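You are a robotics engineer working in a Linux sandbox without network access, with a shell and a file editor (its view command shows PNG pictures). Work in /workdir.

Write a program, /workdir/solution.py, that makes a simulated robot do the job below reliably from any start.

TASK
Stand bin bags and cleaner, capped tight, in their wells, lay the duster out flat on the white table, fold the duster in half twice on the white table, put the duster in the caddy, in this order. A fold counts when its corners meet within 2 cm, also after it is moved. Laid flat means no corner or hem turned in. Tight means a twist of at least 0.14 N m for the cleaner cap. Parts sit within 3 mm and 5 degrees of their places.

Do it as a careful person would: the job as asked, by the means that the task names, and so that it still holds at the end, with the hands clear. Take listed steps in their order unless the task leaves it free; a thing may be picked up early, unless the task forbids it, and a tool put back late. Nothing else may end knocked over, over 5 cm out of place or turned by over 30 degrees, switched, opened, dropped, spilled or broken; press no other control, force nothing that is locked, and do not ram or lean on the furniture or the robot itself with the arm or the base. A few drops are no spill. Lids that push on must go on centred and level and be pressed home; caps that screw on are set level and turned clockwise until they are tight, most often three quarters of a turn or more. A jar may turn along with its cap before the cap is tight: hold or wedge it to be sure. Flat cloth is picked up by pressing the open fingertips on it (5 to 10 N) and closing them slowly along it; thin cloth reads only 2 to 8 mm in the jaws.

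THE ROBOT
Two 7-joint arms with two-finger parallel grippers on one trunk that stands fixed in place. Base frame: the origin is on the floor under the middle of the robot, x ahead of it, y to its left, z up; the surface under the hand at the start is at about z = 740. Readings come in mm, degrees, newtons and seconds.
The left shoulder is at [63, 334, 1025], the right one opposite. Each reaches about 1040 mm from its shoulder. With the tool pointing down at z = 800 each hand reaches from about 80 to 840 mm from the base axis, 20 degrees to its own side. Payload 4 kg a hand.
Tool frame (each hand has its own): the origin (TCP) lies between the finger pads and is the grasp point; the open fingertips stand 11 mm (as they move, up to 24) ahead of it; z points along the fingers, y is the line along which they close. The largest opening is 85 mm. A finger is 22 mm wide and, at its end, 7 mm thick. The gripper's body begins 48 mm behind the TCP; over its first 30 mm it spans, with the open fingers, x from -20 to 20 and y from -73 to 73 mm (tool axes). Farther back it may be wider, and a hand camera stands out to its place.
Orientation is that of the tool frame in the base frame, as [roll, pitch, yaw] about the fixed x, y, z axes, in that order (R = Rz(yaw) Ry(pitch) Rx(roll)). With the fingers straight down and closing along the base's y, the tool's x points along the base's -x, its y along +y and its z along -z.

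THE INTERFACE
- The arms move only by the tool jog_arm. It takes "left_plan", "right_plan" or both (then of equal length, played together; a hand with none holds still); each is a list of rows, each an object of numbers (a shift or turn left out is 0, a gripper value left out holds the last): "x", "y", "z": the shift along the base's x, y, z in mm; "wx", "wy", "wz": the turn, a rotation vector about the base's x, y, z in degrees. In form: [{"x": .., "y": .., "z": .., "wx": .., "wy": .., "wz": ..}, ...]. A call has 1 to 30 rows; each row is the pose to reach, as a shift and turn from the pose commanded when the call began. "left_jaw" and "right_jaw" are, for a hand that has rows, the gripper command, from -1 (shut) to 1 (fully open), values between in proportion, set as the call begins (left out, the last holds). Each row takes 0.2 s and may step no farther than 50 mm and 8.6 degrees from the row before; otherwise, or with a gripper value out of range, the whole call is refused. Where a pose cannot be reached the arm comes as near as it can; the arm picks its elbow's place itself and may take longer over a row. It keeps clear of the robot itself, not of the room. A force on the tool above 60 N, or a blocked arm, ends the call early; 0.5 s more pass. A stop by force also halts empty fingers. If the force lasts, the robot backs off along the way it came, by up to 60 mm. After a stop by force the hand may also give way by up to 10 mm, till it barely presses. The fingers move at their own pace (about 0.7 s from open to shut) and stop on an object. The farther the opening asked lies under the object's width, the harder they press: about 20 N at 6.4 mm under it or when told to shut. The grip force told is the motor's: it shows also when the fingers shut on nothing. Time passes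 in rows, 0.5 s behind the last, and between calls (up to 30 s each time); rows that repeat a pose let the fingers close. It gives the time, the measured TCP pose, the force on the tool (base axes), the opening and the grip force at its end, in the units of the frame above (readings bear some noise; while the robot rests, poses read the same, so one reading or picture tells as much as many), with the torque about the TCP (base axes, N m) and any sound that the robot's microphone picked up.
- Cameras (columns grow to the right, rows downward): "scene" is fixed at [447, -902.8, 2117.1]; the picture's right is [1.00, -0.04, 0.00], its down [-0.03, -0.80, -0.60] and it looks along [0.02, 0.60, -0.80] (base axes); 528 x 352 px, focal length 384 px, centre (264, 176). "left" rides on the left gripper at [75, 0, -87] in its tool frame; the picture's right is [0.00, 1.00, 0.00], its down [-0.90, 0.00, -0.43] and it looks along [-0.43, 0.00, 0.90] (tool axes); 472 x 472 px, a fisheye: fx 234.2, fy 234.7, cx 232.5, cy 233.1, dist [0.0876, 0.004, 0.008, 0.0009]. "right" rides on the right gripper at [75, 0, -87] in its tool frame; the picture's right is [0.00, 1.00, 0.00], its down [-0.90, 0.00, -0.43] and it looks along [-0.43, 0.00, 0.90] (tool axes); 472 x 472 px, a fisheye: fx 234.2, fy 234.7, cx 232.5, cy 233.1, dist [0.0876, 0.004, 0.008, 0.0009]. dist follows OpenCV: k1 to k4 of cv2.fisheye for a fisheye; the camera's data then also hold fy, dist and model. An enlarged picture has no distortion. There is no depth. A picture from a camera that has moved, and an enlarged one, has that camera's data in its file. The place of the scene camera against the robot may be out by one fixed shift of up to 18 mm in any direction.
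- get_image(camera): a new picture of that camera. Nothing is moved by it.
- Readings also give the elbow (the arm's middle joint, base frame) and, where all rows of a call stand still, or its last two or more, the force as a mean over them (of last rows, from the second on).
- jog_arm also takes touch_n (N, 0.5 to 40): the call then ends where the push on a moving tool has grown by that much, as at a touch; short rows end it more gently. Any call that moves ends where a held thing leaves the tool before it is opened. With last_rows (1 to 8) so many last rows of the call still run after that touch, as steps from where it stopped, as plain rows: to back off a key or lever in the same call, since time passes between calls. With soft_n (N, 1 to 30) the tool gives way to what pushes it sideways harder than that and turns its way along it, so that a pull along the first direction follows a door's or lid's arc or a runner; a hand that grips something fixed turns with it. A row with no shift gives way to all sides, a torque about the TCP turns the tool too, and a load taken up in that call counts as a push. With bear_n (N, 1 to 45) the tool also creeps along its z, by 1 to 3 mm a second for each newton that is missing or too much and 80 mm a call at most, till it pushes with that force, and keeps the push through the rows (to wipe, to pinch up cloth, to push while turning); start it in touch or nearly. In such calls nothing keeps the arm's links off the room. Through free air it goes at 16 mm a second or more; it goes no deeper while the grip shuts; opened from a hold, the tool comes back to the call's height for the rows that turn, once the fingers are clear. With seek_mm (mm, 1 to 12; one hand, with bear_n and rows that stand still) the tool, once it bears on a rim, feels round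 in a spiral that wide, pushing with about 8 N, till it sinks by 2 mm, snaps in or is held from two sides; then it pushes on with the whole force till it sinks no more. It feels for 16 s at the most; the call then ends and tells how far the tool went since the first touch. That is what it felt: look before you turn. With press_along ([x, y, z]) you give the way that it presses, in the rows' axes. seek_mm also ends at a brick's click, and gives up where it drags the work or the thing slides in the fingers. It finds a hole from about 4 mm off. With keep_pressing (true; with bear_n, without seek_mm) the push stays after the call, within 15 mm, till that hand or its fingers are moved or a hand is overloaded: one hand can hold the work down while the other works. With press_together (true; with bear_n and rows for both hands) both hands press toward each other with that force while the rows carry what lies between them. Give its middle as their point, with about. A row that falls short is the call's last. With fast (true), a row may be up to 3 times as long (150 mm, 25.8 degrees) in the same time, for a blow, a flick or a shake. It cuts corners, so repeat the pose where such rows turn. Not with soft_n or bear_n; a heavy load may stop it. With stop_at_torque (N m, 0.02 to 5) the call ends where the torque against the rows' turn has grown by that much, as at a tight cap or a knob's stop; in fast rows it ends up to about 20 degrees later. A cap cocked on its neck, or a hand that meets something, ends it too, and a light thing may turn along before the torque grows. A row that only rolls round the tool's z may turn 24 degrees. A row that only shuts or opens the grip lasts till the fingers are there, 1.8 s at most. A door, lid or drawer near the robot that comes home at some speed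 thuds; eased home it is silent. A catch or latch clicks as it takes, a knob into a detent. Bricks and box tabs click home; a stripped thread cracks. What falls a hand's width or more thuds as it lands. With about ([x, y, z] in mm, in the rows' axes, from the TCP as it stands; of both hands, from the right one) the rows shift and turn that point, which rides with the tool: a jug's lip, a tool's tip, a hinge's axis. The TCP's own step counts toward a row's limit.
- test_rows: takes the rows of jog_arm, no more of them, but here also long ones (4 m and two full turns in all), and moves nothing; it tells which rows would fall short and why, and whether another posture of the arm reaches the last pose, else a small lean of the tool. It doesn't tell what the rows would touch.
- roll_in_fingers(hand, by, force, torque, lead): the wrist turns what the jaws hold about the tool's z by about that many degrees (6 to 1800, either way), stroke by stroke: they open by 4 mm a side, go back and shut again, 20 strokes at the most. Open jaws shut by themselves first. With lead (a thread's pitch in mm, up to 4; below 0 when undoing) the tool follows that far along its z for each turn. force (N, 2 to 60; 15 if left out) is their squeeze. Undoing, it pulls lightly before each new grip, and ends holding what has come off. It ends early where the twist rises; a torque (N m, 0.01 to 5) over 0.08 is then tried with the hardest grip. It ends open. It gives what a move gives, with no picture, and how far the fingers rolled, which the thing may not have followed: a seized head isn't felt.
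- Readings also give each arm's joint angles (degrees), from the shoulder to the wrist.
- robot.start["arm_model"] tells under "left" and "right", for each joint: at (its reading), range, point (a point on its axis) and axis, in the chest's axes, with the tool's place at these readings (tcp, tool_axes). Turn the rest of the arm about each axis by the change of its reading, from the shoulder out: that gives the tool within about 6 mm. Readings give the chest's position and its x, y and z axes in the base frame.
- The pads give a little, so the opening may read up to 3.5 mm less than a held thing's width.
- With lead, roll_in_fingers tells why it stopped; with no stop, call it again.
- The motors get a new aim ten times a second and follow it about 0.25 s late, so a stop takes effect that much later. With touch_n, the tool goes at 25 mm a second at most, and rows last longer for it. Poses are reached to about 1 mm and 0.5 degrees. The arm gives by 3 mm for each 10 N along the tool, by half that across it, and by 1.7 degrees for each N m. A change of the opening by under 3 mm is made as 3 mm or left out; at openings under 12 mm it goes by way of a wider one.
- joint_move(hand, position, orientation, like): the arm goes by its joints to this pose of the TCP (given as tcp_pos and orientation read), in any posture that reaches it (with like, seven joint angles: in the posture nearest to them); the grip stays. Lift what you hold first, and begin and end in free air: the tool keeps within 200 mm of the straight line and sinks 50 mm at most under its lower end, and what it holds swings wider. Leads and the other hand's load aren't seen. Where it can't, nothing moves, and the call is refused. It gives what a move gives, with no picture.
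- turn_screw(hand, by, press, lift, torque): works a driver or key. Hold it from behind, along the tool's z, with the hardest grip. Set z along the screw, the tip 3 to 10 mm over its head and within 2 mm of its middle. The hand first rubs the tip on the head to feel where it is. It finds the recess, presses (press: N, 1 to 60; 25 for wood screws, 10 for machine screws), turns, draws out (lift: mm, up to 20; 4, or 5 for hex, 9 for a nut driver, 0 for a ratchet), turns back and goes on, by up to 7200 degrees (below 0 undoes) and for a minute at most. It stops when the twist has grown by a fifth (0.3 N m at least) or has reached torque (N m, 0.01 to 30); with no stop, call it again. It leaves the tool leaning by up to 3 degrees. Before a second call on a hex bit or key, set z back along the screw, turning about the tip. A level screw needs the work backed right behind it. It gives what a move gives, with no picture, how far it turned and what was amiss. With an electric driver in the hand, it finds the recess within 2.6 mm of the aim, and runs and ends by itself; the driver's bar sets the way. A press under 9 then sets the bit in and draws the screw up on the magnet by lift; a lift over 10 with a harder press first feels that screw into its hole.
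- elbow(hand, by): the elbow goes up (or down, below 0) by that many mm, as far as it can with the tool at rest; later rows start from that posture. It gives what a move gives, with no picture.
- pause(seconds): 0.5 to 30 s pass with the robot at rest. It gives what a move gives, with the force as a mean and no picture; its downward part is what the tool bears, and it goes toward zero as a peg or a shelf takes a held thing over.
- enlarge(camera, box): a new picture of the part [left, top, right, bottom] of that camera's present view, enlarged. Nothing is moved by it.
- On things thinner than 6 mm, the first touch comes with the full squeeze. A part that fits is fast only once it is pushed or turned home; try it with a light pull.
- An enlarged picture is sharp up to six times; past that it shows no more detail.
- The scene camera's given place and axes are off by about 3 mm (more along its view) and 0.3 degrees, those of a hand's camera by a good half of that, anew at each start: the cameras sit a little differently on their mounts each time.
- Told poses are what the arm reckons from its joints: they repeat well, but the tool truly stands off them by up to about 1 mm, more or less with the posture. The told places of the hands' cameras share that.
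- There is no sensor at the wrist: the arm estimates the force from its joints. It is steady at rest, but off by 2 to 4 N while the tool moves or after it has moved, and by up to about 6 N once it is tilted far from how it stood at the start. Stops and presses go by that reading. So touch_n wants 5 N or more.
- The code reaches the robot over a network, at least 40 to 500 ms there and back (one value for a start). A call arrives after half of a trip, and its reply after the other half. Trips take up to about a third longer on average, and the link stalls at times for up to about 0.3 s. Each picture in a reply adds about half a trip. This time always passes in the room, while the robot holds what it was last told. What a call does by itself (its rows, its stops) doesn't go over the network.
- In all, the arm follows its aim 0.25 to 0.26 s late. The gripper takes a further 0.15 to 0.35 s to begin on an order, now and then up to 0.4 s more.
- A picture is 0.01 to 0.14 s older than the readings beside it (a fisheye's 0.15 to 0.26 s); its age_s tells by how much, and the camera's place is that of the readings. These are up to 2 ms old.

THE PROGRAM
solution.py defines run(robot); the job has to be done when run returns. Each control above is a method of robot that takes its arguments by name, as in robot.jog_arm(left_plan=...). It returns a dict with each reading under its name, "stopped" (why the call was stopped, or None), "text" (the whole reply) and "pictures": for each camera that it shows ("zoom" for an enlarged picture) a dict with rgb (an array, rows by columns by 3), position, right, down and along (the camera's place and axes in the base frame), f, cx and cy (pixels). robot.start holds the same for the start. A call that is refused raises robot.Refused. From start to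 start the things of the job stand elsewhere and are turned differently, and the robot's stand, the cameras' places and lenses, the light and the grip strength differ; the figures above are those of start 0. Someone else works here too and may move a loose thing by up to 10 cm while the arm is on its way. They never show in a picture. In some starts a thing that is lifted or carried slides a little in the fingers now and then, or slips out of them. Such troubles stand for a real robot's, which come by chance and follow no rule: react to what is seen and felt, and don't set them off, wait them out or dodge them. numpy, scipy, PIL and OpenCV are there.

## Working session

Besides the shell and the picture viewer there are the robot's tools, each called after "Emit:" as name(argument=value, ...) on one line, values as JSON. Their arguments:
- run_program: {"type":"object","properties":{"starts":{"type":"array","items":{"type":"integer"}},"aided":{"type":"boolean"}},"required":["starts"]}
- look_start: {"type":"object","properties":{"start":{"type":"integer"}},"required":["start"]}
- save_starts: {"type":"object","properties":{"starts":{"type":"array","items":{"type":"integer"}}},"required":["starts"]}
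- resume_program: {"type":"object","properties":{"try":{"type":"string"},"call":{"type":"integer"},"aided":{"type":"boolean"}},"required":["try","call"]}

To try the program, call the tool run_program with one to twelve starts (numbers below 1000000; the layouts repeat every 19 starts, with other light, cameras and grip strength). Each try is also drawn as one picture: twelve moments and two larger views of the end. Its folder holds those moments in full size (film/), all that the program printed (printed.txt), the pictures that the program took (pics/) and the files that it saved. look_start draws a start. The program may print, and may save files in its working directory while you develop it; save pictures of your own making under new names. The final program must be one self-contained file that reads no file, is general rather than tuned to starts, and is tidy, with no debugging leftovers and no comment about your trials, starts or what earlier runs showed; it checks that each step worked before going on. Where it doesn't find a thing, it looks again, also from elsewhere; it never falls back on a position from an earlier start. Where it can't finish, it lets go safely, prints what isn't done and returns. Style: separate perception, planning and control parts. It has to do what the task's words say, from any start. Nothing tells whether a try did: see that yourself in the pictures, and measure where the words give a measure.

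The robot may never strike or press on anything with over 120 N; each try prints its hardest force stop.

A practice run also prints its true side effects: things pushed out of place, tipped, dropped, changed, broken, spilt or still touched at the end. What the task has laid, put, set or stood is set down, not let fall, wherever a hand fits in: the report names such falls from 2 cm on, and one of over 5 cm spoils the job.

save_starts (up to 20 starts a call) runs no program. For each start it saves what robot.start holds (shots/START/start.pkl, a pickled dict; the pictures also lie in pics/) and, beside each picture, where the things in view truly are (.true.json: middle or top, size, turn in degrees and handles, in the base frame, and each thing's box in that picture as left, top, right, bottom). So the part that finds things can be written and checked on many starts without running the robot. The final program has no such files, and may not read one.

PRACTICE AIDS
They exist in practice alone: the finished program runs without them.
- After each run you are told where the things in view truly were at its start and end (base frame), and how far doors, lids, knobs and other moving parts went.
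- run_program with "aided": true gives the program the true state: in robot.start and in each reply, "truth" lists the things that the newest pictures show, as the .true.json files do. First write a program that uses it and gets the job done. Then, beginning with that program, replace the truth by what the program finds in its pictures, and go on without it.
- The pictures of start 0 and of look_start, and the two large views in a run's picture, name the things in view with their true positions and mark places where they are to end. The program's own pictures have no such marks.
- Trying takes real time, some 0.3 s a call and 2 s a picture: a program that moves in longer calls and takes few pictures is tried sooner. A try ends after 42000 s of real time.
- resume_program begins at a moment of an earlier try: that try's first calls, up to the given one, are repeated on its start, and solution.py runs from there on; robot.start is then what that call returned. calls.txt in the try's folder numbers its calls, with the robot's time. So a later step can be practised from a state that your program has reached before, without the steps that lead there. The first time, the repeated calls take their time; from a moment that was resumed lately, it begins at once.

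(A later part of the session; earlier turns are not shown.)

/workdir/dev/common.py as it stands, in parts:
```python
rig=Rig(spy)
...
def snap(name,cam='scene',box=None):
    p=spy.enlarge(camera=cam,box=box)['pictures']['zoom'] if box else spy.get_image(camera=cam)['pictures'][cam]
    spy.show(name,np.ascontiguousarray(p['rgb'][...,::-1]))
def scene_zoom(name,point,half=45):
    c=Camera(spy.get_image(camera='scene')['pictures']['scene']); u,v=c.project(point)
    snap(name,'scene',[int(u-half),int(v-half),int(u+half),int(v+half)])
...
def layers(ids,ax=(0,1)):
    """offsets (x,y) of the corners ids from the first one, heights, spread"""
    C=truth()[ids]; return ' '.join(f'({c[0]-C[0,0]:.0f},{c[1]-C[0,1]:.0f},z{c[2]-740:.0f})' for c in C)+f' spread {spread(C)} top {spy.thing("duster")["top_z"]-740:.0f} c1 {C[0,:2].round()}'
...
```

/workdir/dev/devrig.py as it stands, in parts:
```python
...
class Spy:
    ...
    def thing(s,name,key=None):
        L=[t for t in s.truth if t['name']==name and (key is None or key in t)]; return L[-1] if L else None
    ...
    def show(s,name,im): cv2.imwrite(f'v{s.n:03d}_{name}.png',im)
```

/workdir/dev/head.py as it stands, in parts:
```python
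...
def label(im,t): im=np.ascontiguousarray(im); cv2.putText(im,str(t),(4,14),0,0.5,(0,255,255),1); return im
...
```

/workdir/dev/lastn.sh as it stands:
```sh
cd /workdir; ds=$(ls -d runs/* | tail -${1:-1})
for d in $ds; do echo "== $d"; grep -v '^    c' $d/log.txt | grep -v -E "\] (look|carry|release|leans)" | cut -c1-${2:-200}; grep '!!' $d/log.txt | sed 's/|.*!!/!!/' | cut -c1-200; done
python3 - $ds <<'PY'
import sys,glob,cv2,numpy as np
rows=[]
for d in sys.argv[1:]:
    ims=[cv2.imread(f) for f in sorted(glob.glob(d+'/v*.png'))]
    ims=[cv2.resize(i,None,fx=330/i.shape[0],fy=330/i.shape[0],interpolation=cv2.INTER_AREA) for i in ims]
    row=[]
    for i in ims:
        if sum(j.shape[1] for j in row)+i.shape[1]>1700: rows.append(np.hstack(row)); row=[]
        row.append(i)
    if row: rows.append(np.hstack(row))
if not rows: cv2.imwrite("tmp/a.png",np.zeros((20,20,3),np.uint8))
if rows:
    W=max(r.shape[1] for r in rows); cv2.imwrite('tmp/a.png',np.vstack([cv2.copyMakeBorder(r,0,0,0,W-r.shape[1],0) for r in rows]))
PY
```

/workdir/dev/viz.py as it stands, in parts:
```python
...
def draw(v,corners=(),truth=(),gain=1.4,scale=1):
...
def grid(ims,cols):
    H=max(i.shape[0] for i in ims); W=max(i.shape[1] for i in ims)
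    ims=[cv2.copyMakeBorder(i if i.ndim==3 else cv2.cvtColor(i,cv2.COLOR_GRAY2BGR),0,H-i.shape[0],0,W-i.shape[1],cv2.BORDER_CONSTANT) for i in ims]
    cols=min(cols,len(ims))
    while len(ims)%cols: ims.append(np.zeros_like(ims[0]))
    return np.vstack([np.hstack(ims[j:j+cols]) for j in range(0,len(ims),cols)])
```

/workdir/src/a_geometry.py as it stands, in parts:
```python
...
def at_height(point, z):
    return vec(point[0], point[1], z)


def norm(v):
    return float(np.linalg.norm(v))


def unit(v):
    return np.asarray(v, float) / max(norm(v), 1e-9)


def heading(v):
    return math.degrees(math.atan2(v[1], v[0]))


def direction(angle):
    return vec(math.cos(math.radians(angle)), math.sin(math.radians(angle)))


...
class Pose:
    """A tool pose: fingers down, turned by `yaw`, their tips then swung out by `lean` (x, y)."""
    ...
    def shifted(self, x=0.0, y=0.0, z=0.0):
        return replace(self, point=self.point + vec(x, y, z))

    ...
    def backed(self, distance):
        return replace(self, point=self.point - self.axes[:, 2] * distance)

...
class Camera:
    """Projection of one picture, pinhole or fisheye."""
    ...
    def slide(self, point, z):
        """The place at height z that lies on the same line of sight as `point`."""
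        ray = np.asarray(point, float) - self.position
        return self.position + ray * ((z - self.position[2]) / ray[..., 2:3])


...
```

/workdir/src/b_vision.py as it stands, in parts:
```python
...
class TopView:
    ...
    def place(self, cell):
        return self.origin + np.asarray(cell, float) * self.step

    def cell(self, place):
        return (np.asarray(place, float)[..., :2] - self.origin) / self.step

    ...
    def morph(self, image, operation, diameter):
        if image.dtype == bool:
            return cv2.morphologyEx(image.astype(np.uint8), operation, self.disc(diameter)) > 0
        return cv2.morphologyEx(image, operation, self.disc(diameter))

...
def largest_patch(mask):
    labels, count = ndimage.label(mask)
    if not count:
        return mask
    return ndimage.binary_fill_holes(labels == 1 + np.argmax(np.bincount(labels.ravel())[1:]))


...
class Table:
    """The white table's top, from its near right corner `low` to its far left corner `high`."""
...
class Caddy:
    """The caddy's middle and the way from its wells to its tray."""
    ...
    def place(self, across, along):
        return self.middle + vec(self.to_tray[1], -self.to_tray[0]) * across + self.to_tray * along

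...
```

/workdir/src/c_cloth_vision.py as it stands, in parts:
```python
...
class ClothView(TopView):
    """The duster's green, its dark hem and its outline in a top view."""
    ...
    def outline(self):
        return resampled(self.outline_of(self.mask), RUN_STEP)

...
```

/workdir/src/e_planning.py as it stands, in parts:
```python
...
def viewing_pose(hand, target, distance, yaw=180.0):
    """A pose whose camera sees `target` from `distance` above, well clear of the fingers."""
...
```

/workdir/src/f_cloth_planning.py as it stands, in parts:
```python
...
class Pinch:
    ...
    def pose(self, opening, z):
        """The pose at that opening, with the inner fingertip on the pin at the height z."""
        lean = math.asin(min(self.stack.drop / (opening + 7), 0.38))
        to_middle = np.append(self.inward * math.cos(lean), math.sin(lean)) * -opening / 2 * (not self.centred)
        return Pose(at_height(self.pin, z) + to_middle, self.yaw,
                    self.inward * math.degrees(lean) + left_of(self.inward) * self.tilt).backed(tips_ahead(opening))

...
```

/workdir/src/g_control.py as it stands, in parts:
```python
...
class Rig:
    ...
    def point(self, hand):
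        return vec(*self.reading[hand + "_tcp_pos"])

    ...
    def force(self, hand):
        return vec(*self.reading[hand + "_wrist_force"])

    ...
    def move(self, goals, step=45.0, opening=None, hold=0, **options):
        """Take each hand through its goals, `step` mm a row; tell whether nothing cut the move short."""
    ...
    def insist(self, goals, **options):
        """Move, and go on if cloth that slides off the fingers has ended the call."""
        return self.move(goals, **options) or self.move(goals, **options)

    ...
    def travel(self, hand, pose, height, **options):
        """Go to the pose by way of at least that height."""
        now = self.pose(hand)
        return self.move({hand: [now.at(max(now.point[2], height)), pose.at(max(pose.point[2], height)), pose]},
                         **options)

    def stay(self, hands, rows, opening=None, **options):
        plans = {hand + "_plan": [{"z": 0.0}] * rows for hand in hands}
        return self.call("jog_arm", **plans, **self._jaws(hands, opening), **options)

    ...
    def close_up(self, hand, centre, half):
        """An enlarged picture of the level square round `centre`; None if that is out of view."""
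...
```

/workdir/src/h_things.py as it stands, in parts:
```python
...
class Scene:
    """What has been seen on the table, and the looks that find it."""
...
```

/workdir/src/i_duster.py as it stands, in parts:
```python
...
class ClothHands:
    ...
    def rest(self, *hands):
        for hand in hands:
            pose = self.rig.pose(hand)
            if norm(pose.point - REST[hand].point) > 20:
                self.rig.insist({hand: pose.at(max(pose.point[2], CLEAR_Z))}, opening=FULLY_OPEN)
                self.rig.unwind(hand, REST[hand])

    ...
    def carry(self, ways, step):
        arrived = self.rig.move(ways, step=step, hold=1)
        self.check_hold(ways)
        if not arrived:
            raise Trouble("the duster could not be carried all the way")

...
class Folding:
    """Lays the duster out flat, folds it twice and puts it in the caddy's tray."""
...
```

Emit:
resume_program(try="058_start1", call=210, aided=true)

```text
start 1: the program ran to its end; ended at 503 s after 30 calls; force stops 0; side effects: bag roll on the floor; picture: runs/063_start1/film.png
truly, at the start (base frame, mm): cleaner bottle middle [336.0, -506.0, 810.0], turned 162.0 degrees; bin bag roll middle [316.0, -121.0, 800.0], turned 118.0 degrees; cleaner cap middle [328.0, -226.0, 750.0], turned -66.0 degrees; duster middle [457.0, 269.0, 761.0], its own corners [[342.0, 227.0, 769.0], [453.0, 182.0, 748.0], [472.0, 230.0, 788.0], [485.0, 421.0, 743.0]], 31% lying open; white table top [540.0, -60.0, 740.0], turned -90.0 degrees; caddy top [520.0, -330.0, 744.0], turned -90.0 degrees; rag middle [471.0, -829.0, 752.0], its own corners [[425.0, -764.0, 743.0], [420.0, -775.0, 749.0], [398.0, -780.0, 743.0], [413.0, -769.0, 758.0]], 31% lying open; order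 thirteen bag middle [660.0, -800.0, 868.0], turned -87.0 degrees; order fifteen bag middle [660.0, -925.0, 868.0], turned -85.0 degrees
truly, at the end (base frame, mm): cleaner bottle middle [336.0, -506.0, 810.0], turned 162.0 degrees; cleaner cap middle [328.0, -226.0, 750.0], turned -66.0 degrees; duster middle [485.0, -306.0, 765.0], its own corners [[433.0, -256.0, 796.0], [442.0, -232.0, 768.0], [438.0, -230.0, 774.0], [434.0, -239.0, 791.0]], 22% lying open; white table top [540.0, -60.0, 740.0], turned -90.0 degrees; caddy top [520.0, -330.0, 744.0], turned -90.0 degrees; caddy middle [520.0, -370.0, 762.0], turned -90.0 degrees
```

```bash
cd /workdir && sh dev/lastn.sh 1
```

```text
== runs/063_start1
[1 t=438 r=2] (0,0,z3) (-2,4,z8) (0,1,z22) (2,-14,z33) spread 18 top 37 c1 [447. 164.]
[5 t=446 r=34]   pressed (0,0,z3) (-2,4,z8) (0,1,z22) (2,-13,z31) spread 17 top 33 c1 [447. 164.] 758.1002315082987
[6 t=451 r=95]   slid (0,0,z-12) (-5,4,z-5) (-9,2,z17) (-5,-12,z30) spread 16 top 33 c1 [229. 366.]
[7 t=453 r=108] SLID (0,0,z-16) (-5,4,z-10) (-13,1,z12) (-12,-13,z26) spread 18 top 35 c1 [230. 368.] asked [222. 370.]
[8 t=457 r=112]   pre Pose(point=array([211.7, 416.3, 752.2]), yaw=195.23280277935075, lean=array([ 17.93717702, -65.38426806])) 0.0
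[10 t=462 r=121]   in (0,0,z-16) (-5,4,z-10) (-13,1,z12) (-12,-13,z26) spread 18 top 35 c1 [230. 368.]
[11 t=463 r=128]   half (0,0,z-3) (-9,11,z2) (-16,13,z21) (-14,-1,z30) spread 21 top 35 c1 [233. 355.]
[13 t=467 r=157]   shut (0,0,z11) (-14,17,z21) (-19,17,z24) (-17,6,z24) spread 25 top 35 c1 [235. 347.] 9.7 [-2.1 -1.8 -1.3]
[15 t=472 r=206]   hung (0,0,z207) (-11,6,z229) (-14,3,z232) (-13,-5,z222) spread 14 top 232 c1 [253. 281.]
[18 t=479 r=280]   over (0,0,z160) (-11,8,z181) (-15,5,z184) (-13,-4,z175) spread 16 top 184 c1 [ 474. -338.]
[21 t=484 r=323]   laid (0,0,z44) (-13,16,z56) (-18,17,z60) (-16,5,z57) spread 25 top 62 c1 [ 455. -267.] [-3.1 -2.4 -3.2]
[23 t=486 r=342]   opened (0,0,z44) (-15,16,z58) (-15,9,z75) (-14,-4,z74) spread 22 top 75 c1 [ 454. -260.] [-3.7 -1.9 -1.2]
[24 t=488 r=357]   backed (0,0,z28) (-4,2,z34) (-8,-7,z51) (-9,-24,z56) spread 26 top 63 c1 [ 442. -232.]
[25 t=490 r=359] TRAY (0,0,z28) (-4,2,z34) (-8,-7,z51) (-9,-24,z56) spread 26 top 63 c1 [ 442. -232.]
[30 t=502 r=380] END (0,0,z28) (-4,2,z34) (-8,-7,z51) (-9,-24,z56) spread 26 top 63 c1 [ 442. -232.]
```

View /workdir/tmp/a.png

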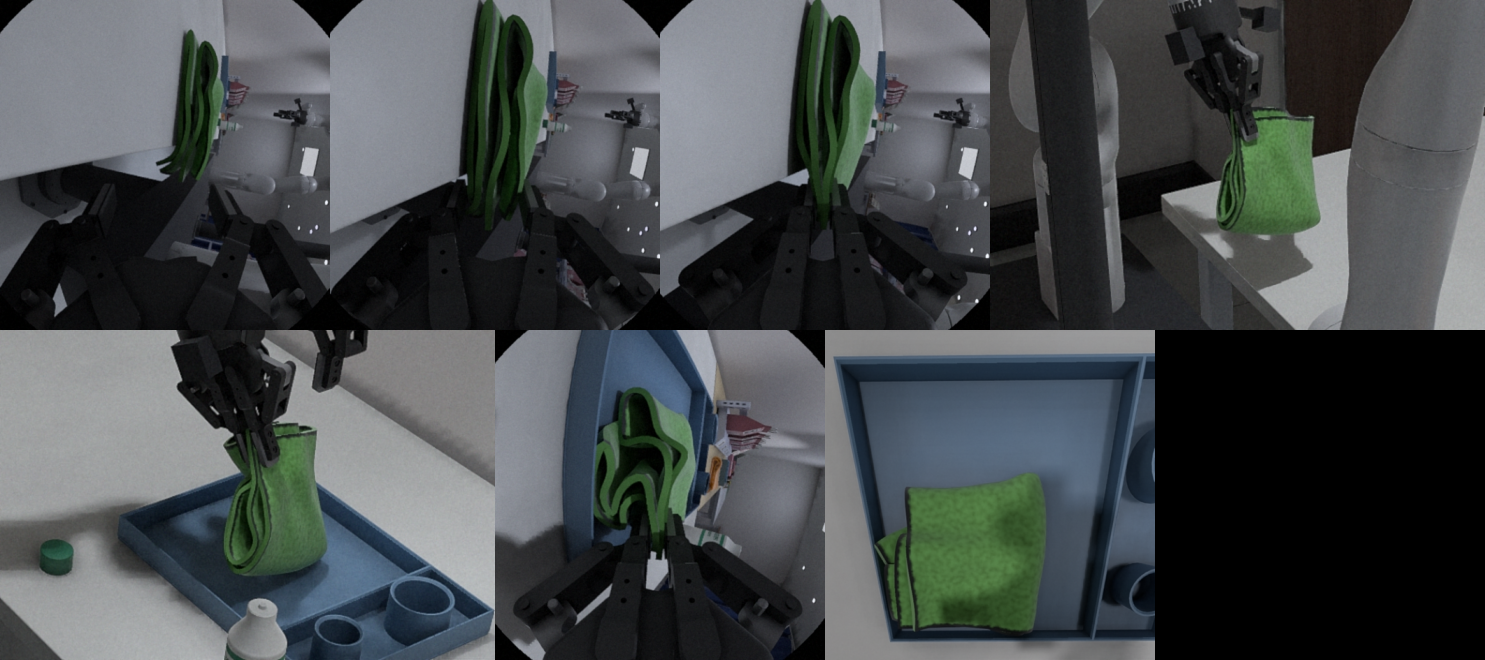

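```bash
cd /workdir && cat >> dev/common.py <<'EOF'
def edge_lay(u,yaw,p,L=55,roll=65,hand='left',z_end=38,end=(-73,24)):
    Q=lambda o,a,z,r,l: Pose(at_height(o+vec(a,0),TABLE_Z+z),yaw+r*roll,u*l).backed(24)
    hands.carry({hand:[Q(p,3,30,0.15,70),Q(p,22,80,0.5,76),Q(p,55,125,0.8,80),Q(p,85,195,1,80)]},step=20); spy.say('  hung',layers(ids),rig.reading['left_joint angles']); scene_zoom('hung',rig.point(hand)-vec(0,0,60),40)
    e=sc.caddy.tray+end
    hands.carry({hand:[Q(e,112,195,1,80),Q(e,112,146,1,80)]},step=[35,20]); spy.say('  over',layers(ids),rig.reading['left_joint angles']); scene_zoom('over',rig.point(hand)-vec(0,0,60),40)
    hands.carry({hand:[Q(e,78,116,0.8,76),Q(e,40,82,0.55,68)]},step=15); scene_zoom('down',rig.point(hand)-vec(0,0,30),40)
    hands.carry({hand:[Q(e,12,54,0.25,60),Q(e,0,z_end,0,L)]},step=15); spy.say('  laid',layers(ids),rig.force(hand)); snap('laid',hand)
    rig.move({hand:rig.pose(hand).shifted(z=8)},opening=36,hold=2); spy.say('  opened',layers(ids),rig.force(hand))
    rig.insist({hand:rig.pose(hand).shifted(*-u*52,8)},step=8); spy.say('  backed',layers(ids))
    rig.insist({hand:rig.pose(hand).shifted(*-u*30,90)}); spy.say('TRAY',layers(ids))
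EOF
cat > tmp/trials.py <<'EOF'
exec(open('/workdir/dev/common.py').read())
sc=Scene(rig); sc.table=Table(vec(250,-662),vec(830,538)); sc.caddy=Caddy(vec(521,-371),vec(0,1))
fo=Folding(rig,sc); hands=fo.hands; hands.centre=vec(510,90)
rig.stay(['left'],1); ids=[1,2,3,0]; spy.say(layers(ids))
edge_lay(direction(-75),195,vec(234,332))
hands.rest('left')
rig.travel('right',viewing_pose('right',at_height(sc.caddy.tray,760),260),900,opening=85,hold=1); c=rig.close_up('right',at_height(sc.caddy.tray,760),120); spy.show('end',np.clip(c.rgb,0,255).astype(np.uint8)[...,::-1].copy()); spy.say('END',layers(ids))
EOF
sed -n '218,226p' runs/063_start1/calls.txt
```

```text
218 457.3 s jog_arm
219 457.8 s get_image
220 461.6 s jog_arm
221 463.4 s jog_arm
222 463.9 s get_image
223 467.1 s jog_arm
224 467.5 s get_image
225 472.0 s jog_arm
226 472.4 s get_image
```

Emit:
resume_program(try="063_start1", call=223, aided=true)

```text
start 1: the program ran to its end; ended at 490 s after 9 calls; force stops 0; side effects: bag roll on the floor; cloth green is still touched; picture: runs/064_start1/film.png
truly, at the start (base frame, mm): cleaner bottle middle [336.0, -506.0, 810.0], turned 162.0 degrees; bin bag roll middle [316.0, -121.0, 800.0], turned 118.0 degrees; cleaner cap middle [328.0, -226.0, 750.0], turned -66.0 degrees; duster middle [457.0, 269.0, 761.0], its own corners [[342.0, 227.0, 769.0], [453.0, 182.0, 748.0], [472.0, 230.0, 788.0], [485.0, 421.0, 743.0]], 31% lying open; white table top [540.0, -60.0, 740.0], turned -90.0 degrees; caddy top [520.0, -330.0, 744.0], turned -90.0 degrees; rag middle [471.0, -829.0, 752.0], its own corners [[425.0, -764.0, 743.0], [420.0, -775.0, 749.0], [398.0, -780.0, 743.0], [413.0, -769.0, 758.0]], 31% lying open; order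 thirteen bag middle [660.0, -800.0, 868.0], turned -87.0 degrees; order fifteen bag middle [660.0, -925.0, 868.0], turned -85.0 degrees
truly, at the end (base frame, mm): cleaner bottle middle [336.0, -506.0, 810.0], turned 162.0 degrees; cleaner cap middle [328.0, -226.0, 750.0], turned -66.0 degrees; duster middle [534.0, -330.0, 848.0], its own corners [[524.0, -280.0, 870.0], [528.0, -293.0, 860.0], [520.0, -271.0, 868.0], [519.0, -270.0, 872.0]], 14% lying open; white table top [540.0, -60.0, 740.0], turned -90.0 degrees; caddy top [520.0, -330.0, 744.0], turned -90.0 degrees; caddy middle [520.0, -370.0, 762.0], turned -90.0 degrees
```

```bash
cd /workdir && sh dev/lastn.sh 1
```

```text
== runs/064_start1
[1 t=468 r=8] (0,0,z11) (-14,17,z21) (-19,17,z24) (-17,6,z24) spread 25 top 35 c1 [235. 347.]
[2 t=472 r=45]   hung (0,0,z192) (-8,20,z204) (-7,23,z208) (-2,12,z208) spread 24 top 216 c1 [314. 346.] [-87.4, 56.4, -36.9, 121.7, -29.6, 68.7, -4.6]
[5 t=479 r=113]   over (0,0,z143) (-7,20,z154) (-6,23,z159) (-1,12,z159) spread 24 top 167 c1 [ 554. -293.] [8.3, 79.5, -56.2, 87.8, -136.2, 26.2, 51.9]
[9 t=490 r=228] Traceback (most recent call last):
  File "/workdir/dev/exp6.py", line 30, in run
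    exec(TRIALS,{**globals(),**locals()})
    ~~~~^^^^^^^^^^^^^^^^^^^^^^^^^^^^^^^^^
  File "<string>", line 5, in <module>
  File "<string>", line 250, in edge_lay
  File "/workdir/dev/exp6.py", line 24, in g
    try: r=f(self,*a,**k)
           ~^^^^^^^^^^^^^
  File "/workdir/src/i_duster.py", line 89, in carry
    raise Trouble("the duster could not be carried all the way")
sol.Trouble: the duster could not be carried all the way

    c9 t=489.5 jog_arm  !! left hand out of reach, approached as far as the arm can: row 7 (row 7: joint 5, 7 at its end (1 is at the shoulder); short by 1.0 mm and 7.0 degrees) # [[524,-280,871],[528
```

View /workdir/tmp/a.png

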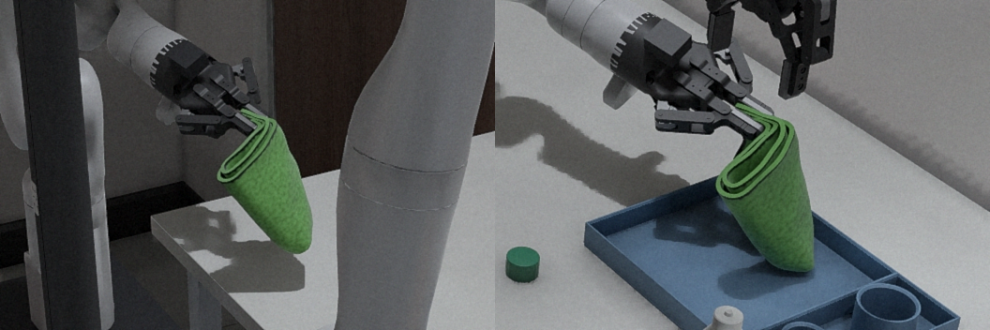

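```bash
cd /workdir && cat >> dev/common.py <<'EOF'
def edge_lay(u,yaw,p,L=55,roll=55,hand='left',z_end=38,end=(-70,24),lean=48):
    Q=lambda o,a,b,z,r,l: Pose(at_height(o+vec(a,b),TABLE_Z+z),yaw+r*roll,u*l).backed(24)
    hands.carry({hand:[Q(p,3,0,30,0.15,66),Q(p,22,-8,80,0.5,60),Q(p,50,-25,130,0.8,54),Q(p,80,-45,225,1,lean)]},step=20); spy.say('  hung',layers(ids),rig.reading['left_joint angles']); snap('hung',hand)
    e=sc.caddy.tray+end
    hands.carry({hand:[Q(e,115,-48,225,1,lean),Q(e,115,-48,170,1,lean)]},step=[35,20]); spy.say('  over',layers(ids),rig.reading['left_joint angles'],spy.thing('duster')['centre']); scene_zoom('over',rig.point(hand)-vec(0,0,60),40)
    hands.carry({hand:[Q(e,98,-38,138,0.9,lean),Q(e,68,-22,106,0.75,lean)]},step=15); scene_zoom('down',rig.point(hand)-vec(0,0,30),40); snap('down',hand)
    hands.carry({hand:[Q(e,38,-10,78,0.5,L-2),Q(e,12,-2,52,0.2,L),Q(e,0,0,z_end,0,L)]},step=15); spy.say('  laid',layers(ids),rig.force(hand)); snap('laid',hand)
    rig.move({hand:rig.pose(hand).shifted(z=8)},opening=36,hold=2); spy.say('  opened',layers(ids),rig.force(hand))
    rig.insist({hand:rig.pose(hand).shifted(*-u*52,8)},step=8); spy.say('  backed',layers(ids))
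    rig.insist({hand:rig.pose(hand).shifted(*-u*30,90)}); spy.say('TRAY',layers(ids))
EOF
```

```text
(no output)
```

Emit:
resume_program(try="063_start1", call=223, aided=true)

```text
start 1: the program ran to its end; ended at 504 s after 20 calls; force stops 0; side effects: bag roll on the floor; picture: runs/065_start1/film.png
truly, at the start (base frame, mm): cleaner bottle middle [336.0, -506.0, 810.0], turned 162.0 degrees; bin bag roll middle [316.0, -121.0, 800.0], turned 118.0 degrees; cleaner cap middle [328.0, -226.0, 750.0], turned -66.0 degrees; duster middle [457.0, 269.0, 761.0], its own corners [[342.0, 227.0, 769.0], [453.0, 182.0, 748.0], [472.0, 230.0, 788.0], [485.0, 421.0, 743.0]], 31% lying open; white table top [540.0, -60.0, 740.0], turned -90.0 degrees; caddy top [520.0, -330.0, 744.0], turned -90.0 degrees; rag middle [471.0, -829.0, 752.0], its own corners [[425.0, -764.0, 743.0], [420.0, -775.0, 749.0], [398.0, -780.0, 743.0], [413.0, -769.0, 758.0]], 31% lying open; order thirteen bag middle [660.0, -800.0, 868.0], turned -87.0 degrees; order fifteen bag middle [660.0, -925.0, 868.0], turned -85.0 degrees
truly, at the end (base frame, mm): cleaner bottle middle [336.0, -506.0, 810.0], turned 162.0 degrees; cleaner cap middle [328.0, -226.0, 750.0], turned -66.0 degrees; duster middle [502.0, -327.0, 759.0], its own corners [[427.0, -285.0, 770.0], [429.0, -266.0, 747.0], [429.0, -259.0, 754.0], [427.0, -269.0, 764.0]], 26% lying open; white table top [540.0, -60.0, 740.0], turned -90.0 degrees; caddy top [520.0, -330.0, 744.0], turned -90.0 degrees; caddy middle [520.0, -370.0, 762.0], turned -90.0 degrees
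```

```bash
cd /workdir && sh dev/lastn.sh 1
```

```text
== runs/065_start1
[1 t=468 r=6] (0,0,z11) (-14,17,z21) (-19,17,z24) (-17,6,z24) spread 25 top 35 c1 [235. 347.]
[2 t=472 r=37]   hung (0,0,z230) (-7,10,z252) (-6,9,z256) (-1,1,z250) spread 12 top 256 c1 [310. 301.] [-88.7, 18.4, -51.5, 130.2, -34.0, 62.6, -10.7]
[4 t=479 r=92]   over (0,0,z175) (-7,10,z197) (-5,9,z201) (-1,1,z195) spread 12 top 201 c1 [ 562. -341.] [41.6, 55.3, -8.0, 60.0, -37.5, 27.7, -86.0] [575.0, -354.0, 848.0]
[11 t=487 r=172]   laid (0,0,z43) (-12,15,z57) (-16,14,z61) (-15,3,z57) spread 21 top 61 c1 [ 452. -292.] [-2.8 -2.4 -3. ]
[13 t=489 r=193]   opened (0,0,z42) (-13,9,z60) (-11,-1,z74) (-9,-13,z72) spread 22 top 74 c1 [ 450. -285.] [-3.  -1.7 -4. ]
[14 t=491 r=207]   backed (0,0,z7) (0,7,z14) (-2,-3,z24) (-2,-19,z30) spread 26 top 44 c1 [ 429. -266.]
[15 t=493 r=209] TRAY (0,0,z7) (0,7,z14) (-2,-3,z24) (-2,-19,z30) spread 26 top 44 c1 [ 429. -266.]
[20 t=502 r=222] END (0,0,z7) (0,7,z14) (-2,-3,z24) (-2,-19,z30) spread 26 top 44 c1 [ 429. -266.]
```

View /workdir/tmp/a.png

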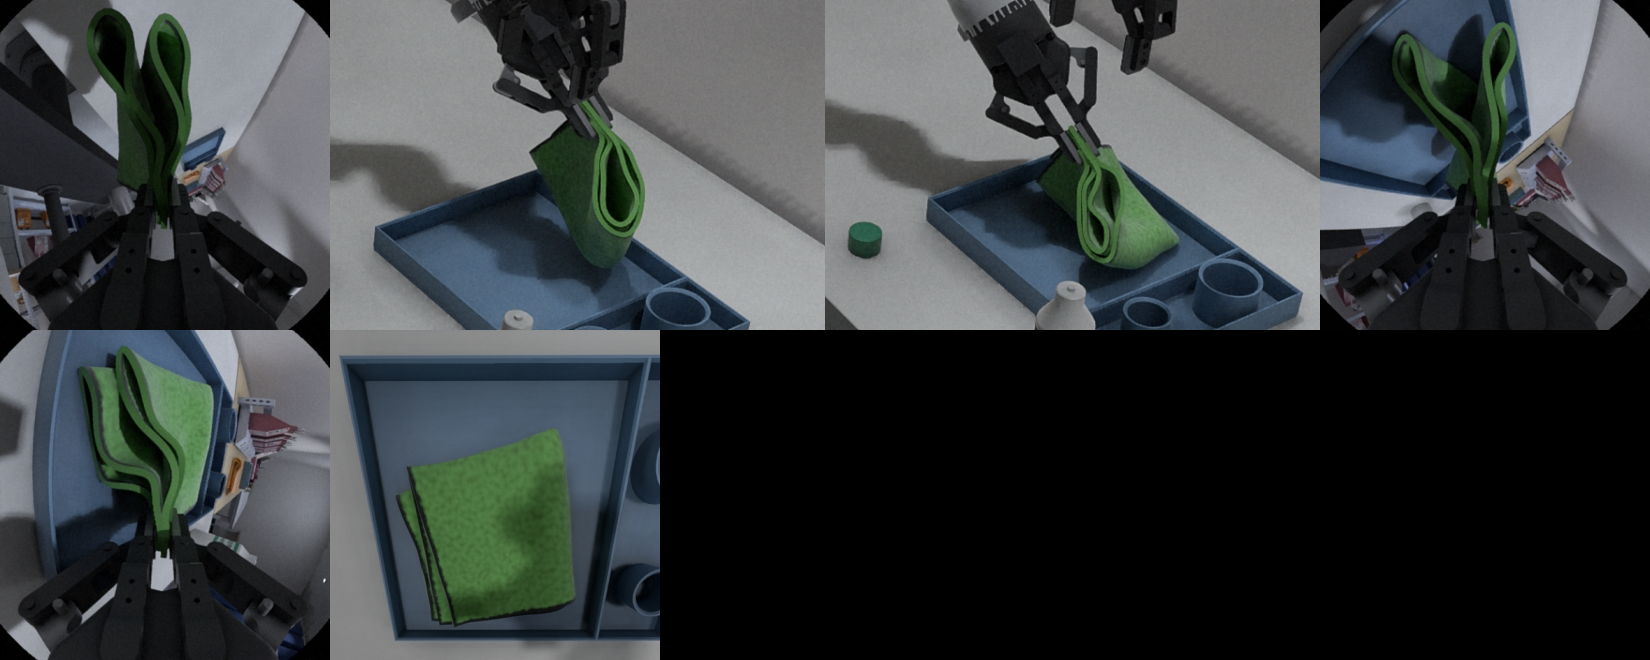

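```bash
cd /workdir && ls runs/04[89]_start1/k*_s* runs/050_start1/k*_s* ; cat dev/head.py dev/viz.py; grep -v '^    c' runs/044_start1/log.txt | cut -c1-260 | head -30; python - <<'EOF'
import cv2,glob,numpy as np
ims=[cv2.imread(f) for f in sorted(glob.glob('runs/04[89]_start1/v*_s*.png')+glob.glob('runs/050_start1/v*_s*.png'))]
W=max(i.shape[1] for i in ims); cv2.imwrite('tmp/a.png',np.vstack([cv2.copyMakeBorder(i,0,0,0,W-i.shape[1],0) for i in ims[:3]]))
EOF
```

```text
runs/048_start1/k010_s0.pkl
runs/048_start1/k043_s1.pkl
runs/048_start1/k076_s2.pkl
runs/048_start1/k109_s3.pkl
runs/048_start1/k142_s4.pkl
runs/049_start1/k033_s1.pkl
runs/050_start1/k073_s1.pkl
import glob,pickle,cv2,sys,re,json,time
sys.path.insert(0,'/workdir/dev')
from viz import *
S=load_src(); globals().update({k:v for k,v in S.__dict__.items() if not k.startswith('__')})
def kept(run,name):
    f=sorted(glob.glob(f'/workdir/runs/{run}/k*_{name}.pkl'))[-1]; return pickle.load(open(f,'rb'))
def label(im,t): im=np.ascontiguousarray(im); cv2.putText(im,str(t),(4,14),0,0.5,(0,255,255),1); return im
def bgr(c): return np.clip(c.rgb[...,::-1],0,255).astype(np.uint8).copy()
def tr(T,name,key='centre'):
    return np.array([t for t in T if t['name']==name and key in t][-1][key])
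import json, glob, os, sys, cv2, numpy as np
def load_src(parts=None):
    import types
    m=types.ModuleType('sol'); sys.modules['sol']=m
    for f in sorted(glob.glob('/workdir/src/*.py')):
        exec(compile(open(f).read(),f,'exec'),m.__dict__)
    return m
def load_pic(S,f,gains=None):
    d=json.load(open(f[:-4]+'.json')); d['rgb']=cv2.imread(f)[...,::-1].copy(); d['rgb']=d['rgb']*(gains if gains is not None else 1); return S.Camera(d)
def draw(v,corners=(),truth=(),gain=1.4,scale=1):
    im=np.clip(v.rgb[...,::-1]*gain,0,255).astype(np.uint8).copy()
    if scale!=1: im=cv2.resize(im,None,fx=scale,fy=scale,interpolation=cv2.INTER_CUBIC)
    px=lambda p: tuple(int(round(a)) for a in (v.cell(np.array(p)[:2])[::-1]+0.5)*scale-0.5)
    for i,t in enumerate(truth):
        t=v.camera.slide(np.array(t,float),v.z); cv2.circle(im,px(t),7,(255,255,0),1); cv2.putText(im,str(i),px(t+[-6,6,0]),0,0.4,(255,255,0),1)
    for c in corners:
        for h in c.hems: cv2.line(im,px(c.tip),px(c.tip[:2]+18*np.array([np.cos(np.radians(h)),np.sin(np.radians(h))])),(0,0,255),1)
        cv2.putText(im,f'{c.score:.2f}',px(c.tip[:2]+[14,4]),0,0.4,(0,255,255),1)
    return im
def grid(ims,cols):
    H=max(i.shape[0] for i in ims); W=max(i.shape[1] for i in ims)
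    ims=[cv2.copyMakeBorder(i if i.ndim==3 else cv2.cvtColor(i,cv2.COLOR_GRAY2BGR),0,H-i.shape[0],0,W-i.shape[1],cv2.BORDER_CONSTANT) for i in ims]
    cols=min(cols,len(ims))
    while len(ims)%cols: ims.append(np.zeros_like(ims[0]))
    return np.vstack([np.hstack(ims[j:j+cols]) for j in range(0,len(ims),cols)])
[8 t=328 r=8] look area 1.05 runs [302, 300, 300, 294] corners 10 [[608,-184,744],[614,113,750],[319,121,743],[314,-171,743]] open=1.0 top=750
[15 t=348 r=56] pinch {'left': ([468.0, 105.0], -1, 269, 1, 4.0), 'right': ([463.0, -166.0], -1, 89, 1, 4.0)} [[588,-183,744],[595,114,750],[343,122,743],[337,-173,743]] open=0.89 top=769
[18 t=356 r=97] l0 (array([-7.,  4.,  4.]), array([-12.,   7.,  -3.]))
[22 t=365 r=161] l25 (array([-4.,  2.,  5.]), array([-8.,  6.,  0.]))
[26 t=374 r=217] l25-0 (array([-3.,  3.,  5.]), array([-6.,  7.,  0.]))
[33 t=385 r=270] release  [[443,-131,746],[447,168,743],[445,171,748],[438,-125,747]] open=0.53 top=762
[41 t=401 r=288] look area 0.54 runs [302, 152, 148] corners 5 [[443,-131,746],[447,168,743],[445,171,748],[438,-125,747]] open=0.53 top=762
[41 t=401 r=288] FOLD1 (array([-2.,  3.,  5.]), array([-5.,  6.,  1.]))
[48 t=422 r=385] pinch {'left': ([575.0, 18.0], 89, 179, 2, 7.9), 'right': ([452.0, 20.0], 89, 359, 2, 9.4)} [[439,-102,745],[439,146,743],[438,150,748],[432,-90,747]] open=0.44 top=775
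[49 t=425 r=405] hung ([(2, -5, 29), (-4, -2, 31), (20, 0, 37), (-18, 7, 53)], 39)
[52 t=432 r=453] l0 ([(5, -5, 3), (-34, 7, 3), (15, -3, 6), (14, 0, 11)], 49)
[56 t=441 r=516] l40 ([(9, -3, 3), (-31, 8, 3), (15, -5, 7), (7, 1, 13)], 48)
[60 t=451 r=584] l40-0 ([(10, -4, 3), (-24, 6, 3), (13, -6, 8), (2, 5, 16)], 39)
[67 t=462 r=643] release  [[428,163,743],[429,164,749],[419,155,757],[417,128,743]] open=0.27 top=784
[74 t=478 r=657] look area 0.27 runs [156, 148] corners 2 [[428,163,743],[429,164,749],[419,155,757],[417,128,743]] open=0.27 top=784
[74 t=478 r=657] FOLD2 ([(11, -5, 3), (-25, 6, 3), (12, -6, 9), (2, 4, 17)], 38)
```

View /workdir/tmp/a.png

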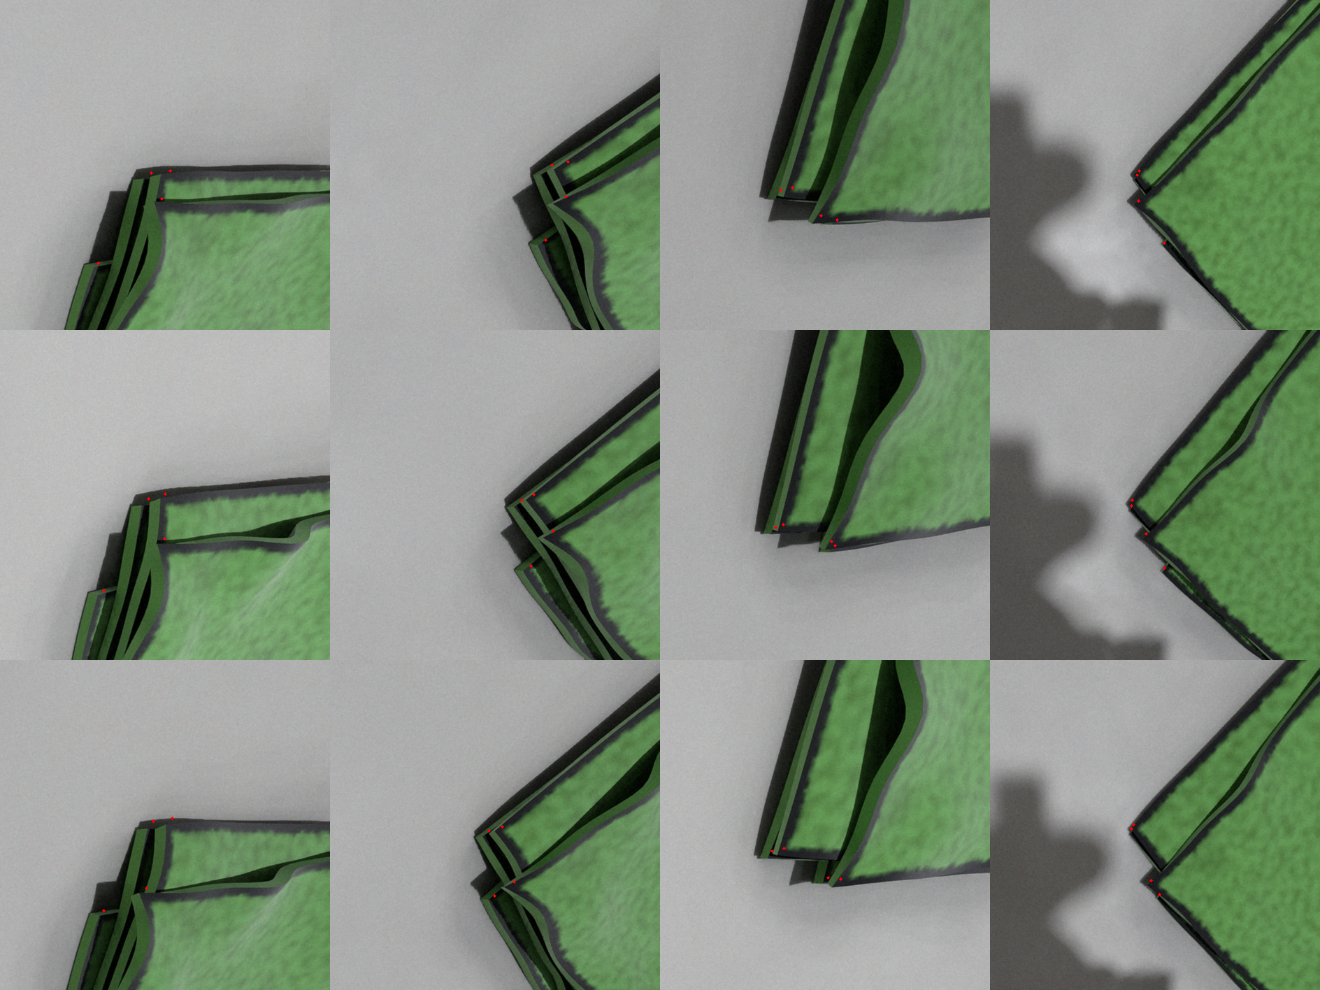

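```bash
cd /workdir && cat > tmp/est.py <<'EOF'
exec(open('/workdir/dev/head.py').read())
def tips(v,near,outward,reach=55):
    faces=v.morph(v.green&(v.hem<0.3)&v.mask,cv2.MORPH_OPEN,2.5)
    top=largest_patch(faces)
    out=[]
    for region,turns in ((top,(0,)),(faces,(-28,0,28))):
        P=v.place(np.argwhere(region)); P=P[np.linalg.norm(P-near,axis=1)<reach]
        for t in turns:
            d=P@direction(heading(outward)+t); out.append(P[d>d.max()-0.7].mean(0)+unit(outward)*4)
    return np.array(out),faces,top
ims=[]
for f in sorted(glob.glob('/workdir/runs/0[456]*_start1/k*_look.pkl')):
    d=pickle.load(open(f,'rb')); T=[t for t in d['truth'] if t['name']=='duster'][-1]
    if T['lies_open']>0.6 or int(f.split('/')[-2][:3])<44: continue
    c,*r=d['obj']; v=ClothView([Camera(x) for x in c],*r); C=np.array(T['own_corners'])
    o=v.outline(); m=(o.min(0)+o.max(0))/2
    for out in (vec(-1,1),vec(-1,-1)):
        near=o[np.argmax(o@out)]; K=C[np.linalg.norm(C[:,:2]-near,axis=1)<70]
        if len(K)<2: continue
        K=K[np.argsort(K[:,2])]; K2=v.camera.slide(K,v.z)[:,:2]
        E,faces,top=tips(v,near,out)
        sp=lambda A: round(max(norm(a[:2]-b[:2]) for a in A for b in A))
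        im=draw(v,(),K,gain=1.3); 
        cs,_=cv2.findContours(top.astype(np.uint8),cv2.RETR_EXTERNAL,cv2.CHAIN_APPROX_NONE); cv2.drawContours(im,cs,-1,(255,0,255),1)
        for e in E: cv2.circle(im,tuple(int(a) for a in v.cell(e)[::-1]),2,(0,0,255),-1)
        cc=v.cell(near-unit(out)*20).astype(int); im=cv2.copyMakeBorder(im,80,80,80,80,0)[cc[0]+20:cc[0]+140,cc[1]+20:cc[1]+140]
        ims.append(label(cv2.resize(im,None,fx=1.7,fy=1.7),f"{f.split('/')[-2][:3]} {sp(K)} {sp(E)}"))
        print(f[-30:],len(K),'true',sp(K),'est',sp(E),'top err',(E[0]-K2[-1]).round())
cv2.imwrite('/workdir/tmp/a.png',grid(ims[:40],8))
EOF
python tmp/est.py | tail -42
```

```text
/runs/044_start1/k041_look.pkl 2 true 4 est 1 top err [1. 2.]
/runs/044_start1/k041_look.pkl 2 true 8 est 4 top err [ 1. -2.]
/runs/044_start1/k074_look.pkl 4 true 38 est 15 top err [-0. -0.]
/runs/045_start1/k032_look.pkl 2 true 4 est 1 top err [1. 1.]
/runs/045_start1/k032_look.pkl 2 true 11 est 4 top err [ 1. -2.]
/runs/045_start1/k069_look.pkl 2 true 6 est 18 top err [-2. -0.]
/runs/046_start1/k006_look.pkl 2 true 4 est 1 top err [1. 1.]
/runs/046_start1/k006_look.pkl 2 true 8 est 4 top err [ 1. -2.]
/runs/046_start1/k030_look.pkl 4 true 31 est 30 top err [ 3. -3.]
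/runs/047_start1/k006_look.pkl 2 true 4 est 3 top err [2. 1.]
/runs/047_start1/k006_look.pkl 2 true 8 est 4 top err [ 1. -2.]
/runs/047_start1/k027_look.pkl 4 true 35 est 31 top err [ 7. 32.]
/runs/048_start1/k017_look.pkl 4 true 38 est 16 top err [0. 0.]
/runs/048_start1/k051_look.pkl 4 true 38 est 18 top err [1. 0.]
/runs/048_start1/k084_look.pkl 4 true 37 est 27 top err [1. 1.]
/runs/048_start1/k116_look.pkl 4 true 35 est 27 top err [1. 0.]
/runs/050_start1/k033_look.pkl 2 true 13 est 1 top err [ 2. -0.]
/runs/050_start1/k033_look.pkl 2 true 26 est 28 top err [4. 1.]
/runs/050_start1/k057_look.pkl 4 true 25 est 19 top err [ 4. -1.]
/runs/051_start1/k019_look.pkl 2 true 13 est 1 top err [ 2. -0.]
/runs/051_start1/k019_look.pkl 2 true 30 est 32 top err [4. 1.]
/runs/051_start1/k043_look.pkl 4 true 31 est 28 top err [ 3. -1.]
/runs/052_start1/k008_look.pkl 4 true 38 est 15 top err [0. 0.]
/runs/052_start1/k029_look.pkl 4 true 35 est 19 top err [1. 0.]
/runs/052_start1/k050_look.pkl 4 true 51 est 31 top err [0. 1.]
/runs/053_start1/k008_look.pkl 4 true 38 est 15 top err [0. 0.]
/runs/053_start1/k028_look.pkl 4 true 27 est 1 top err [1. 0.]
/runs/053_start1/k050_look.pkl 4 true 30 est 6 top err [-2. -1.]
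/runs/054_start1/k008_look.pkl 4 true 38 est 15 top err [0. 0.]
/runs/054_start1/k023_look.pkl 4 true 36 est 14 top err [0. 1.]
/runs/054_start1/k039_look.pkl 4 true 35 est 12 top err [1. 2.]
/runs/056_start1/k026_look.pkl 2 true 14 est 6 top err [ 2. -1.]
/runs/056_start1/k026_look.pkl 2 true 24 est 25 top err [5. 2.]
/runs/056_start1/k050_look.pkl 4 true 25 est 15 top err [ 1. -1.]
/runs/058_start1/k024_look.pkl 4 true 18 est 17 top err [ 1. -5.]
/runs/059_start1/k008_look.pkl 4 true 18 est 17 top err [ 0. -5.]
/runs/060_start1/k008_look.pkl 4 true 18 est 16 top err [ 0. -4.]
/runs/061_start1/k008_look.pkl 4 true 18 est 16 top err [ 0. -4.]
```

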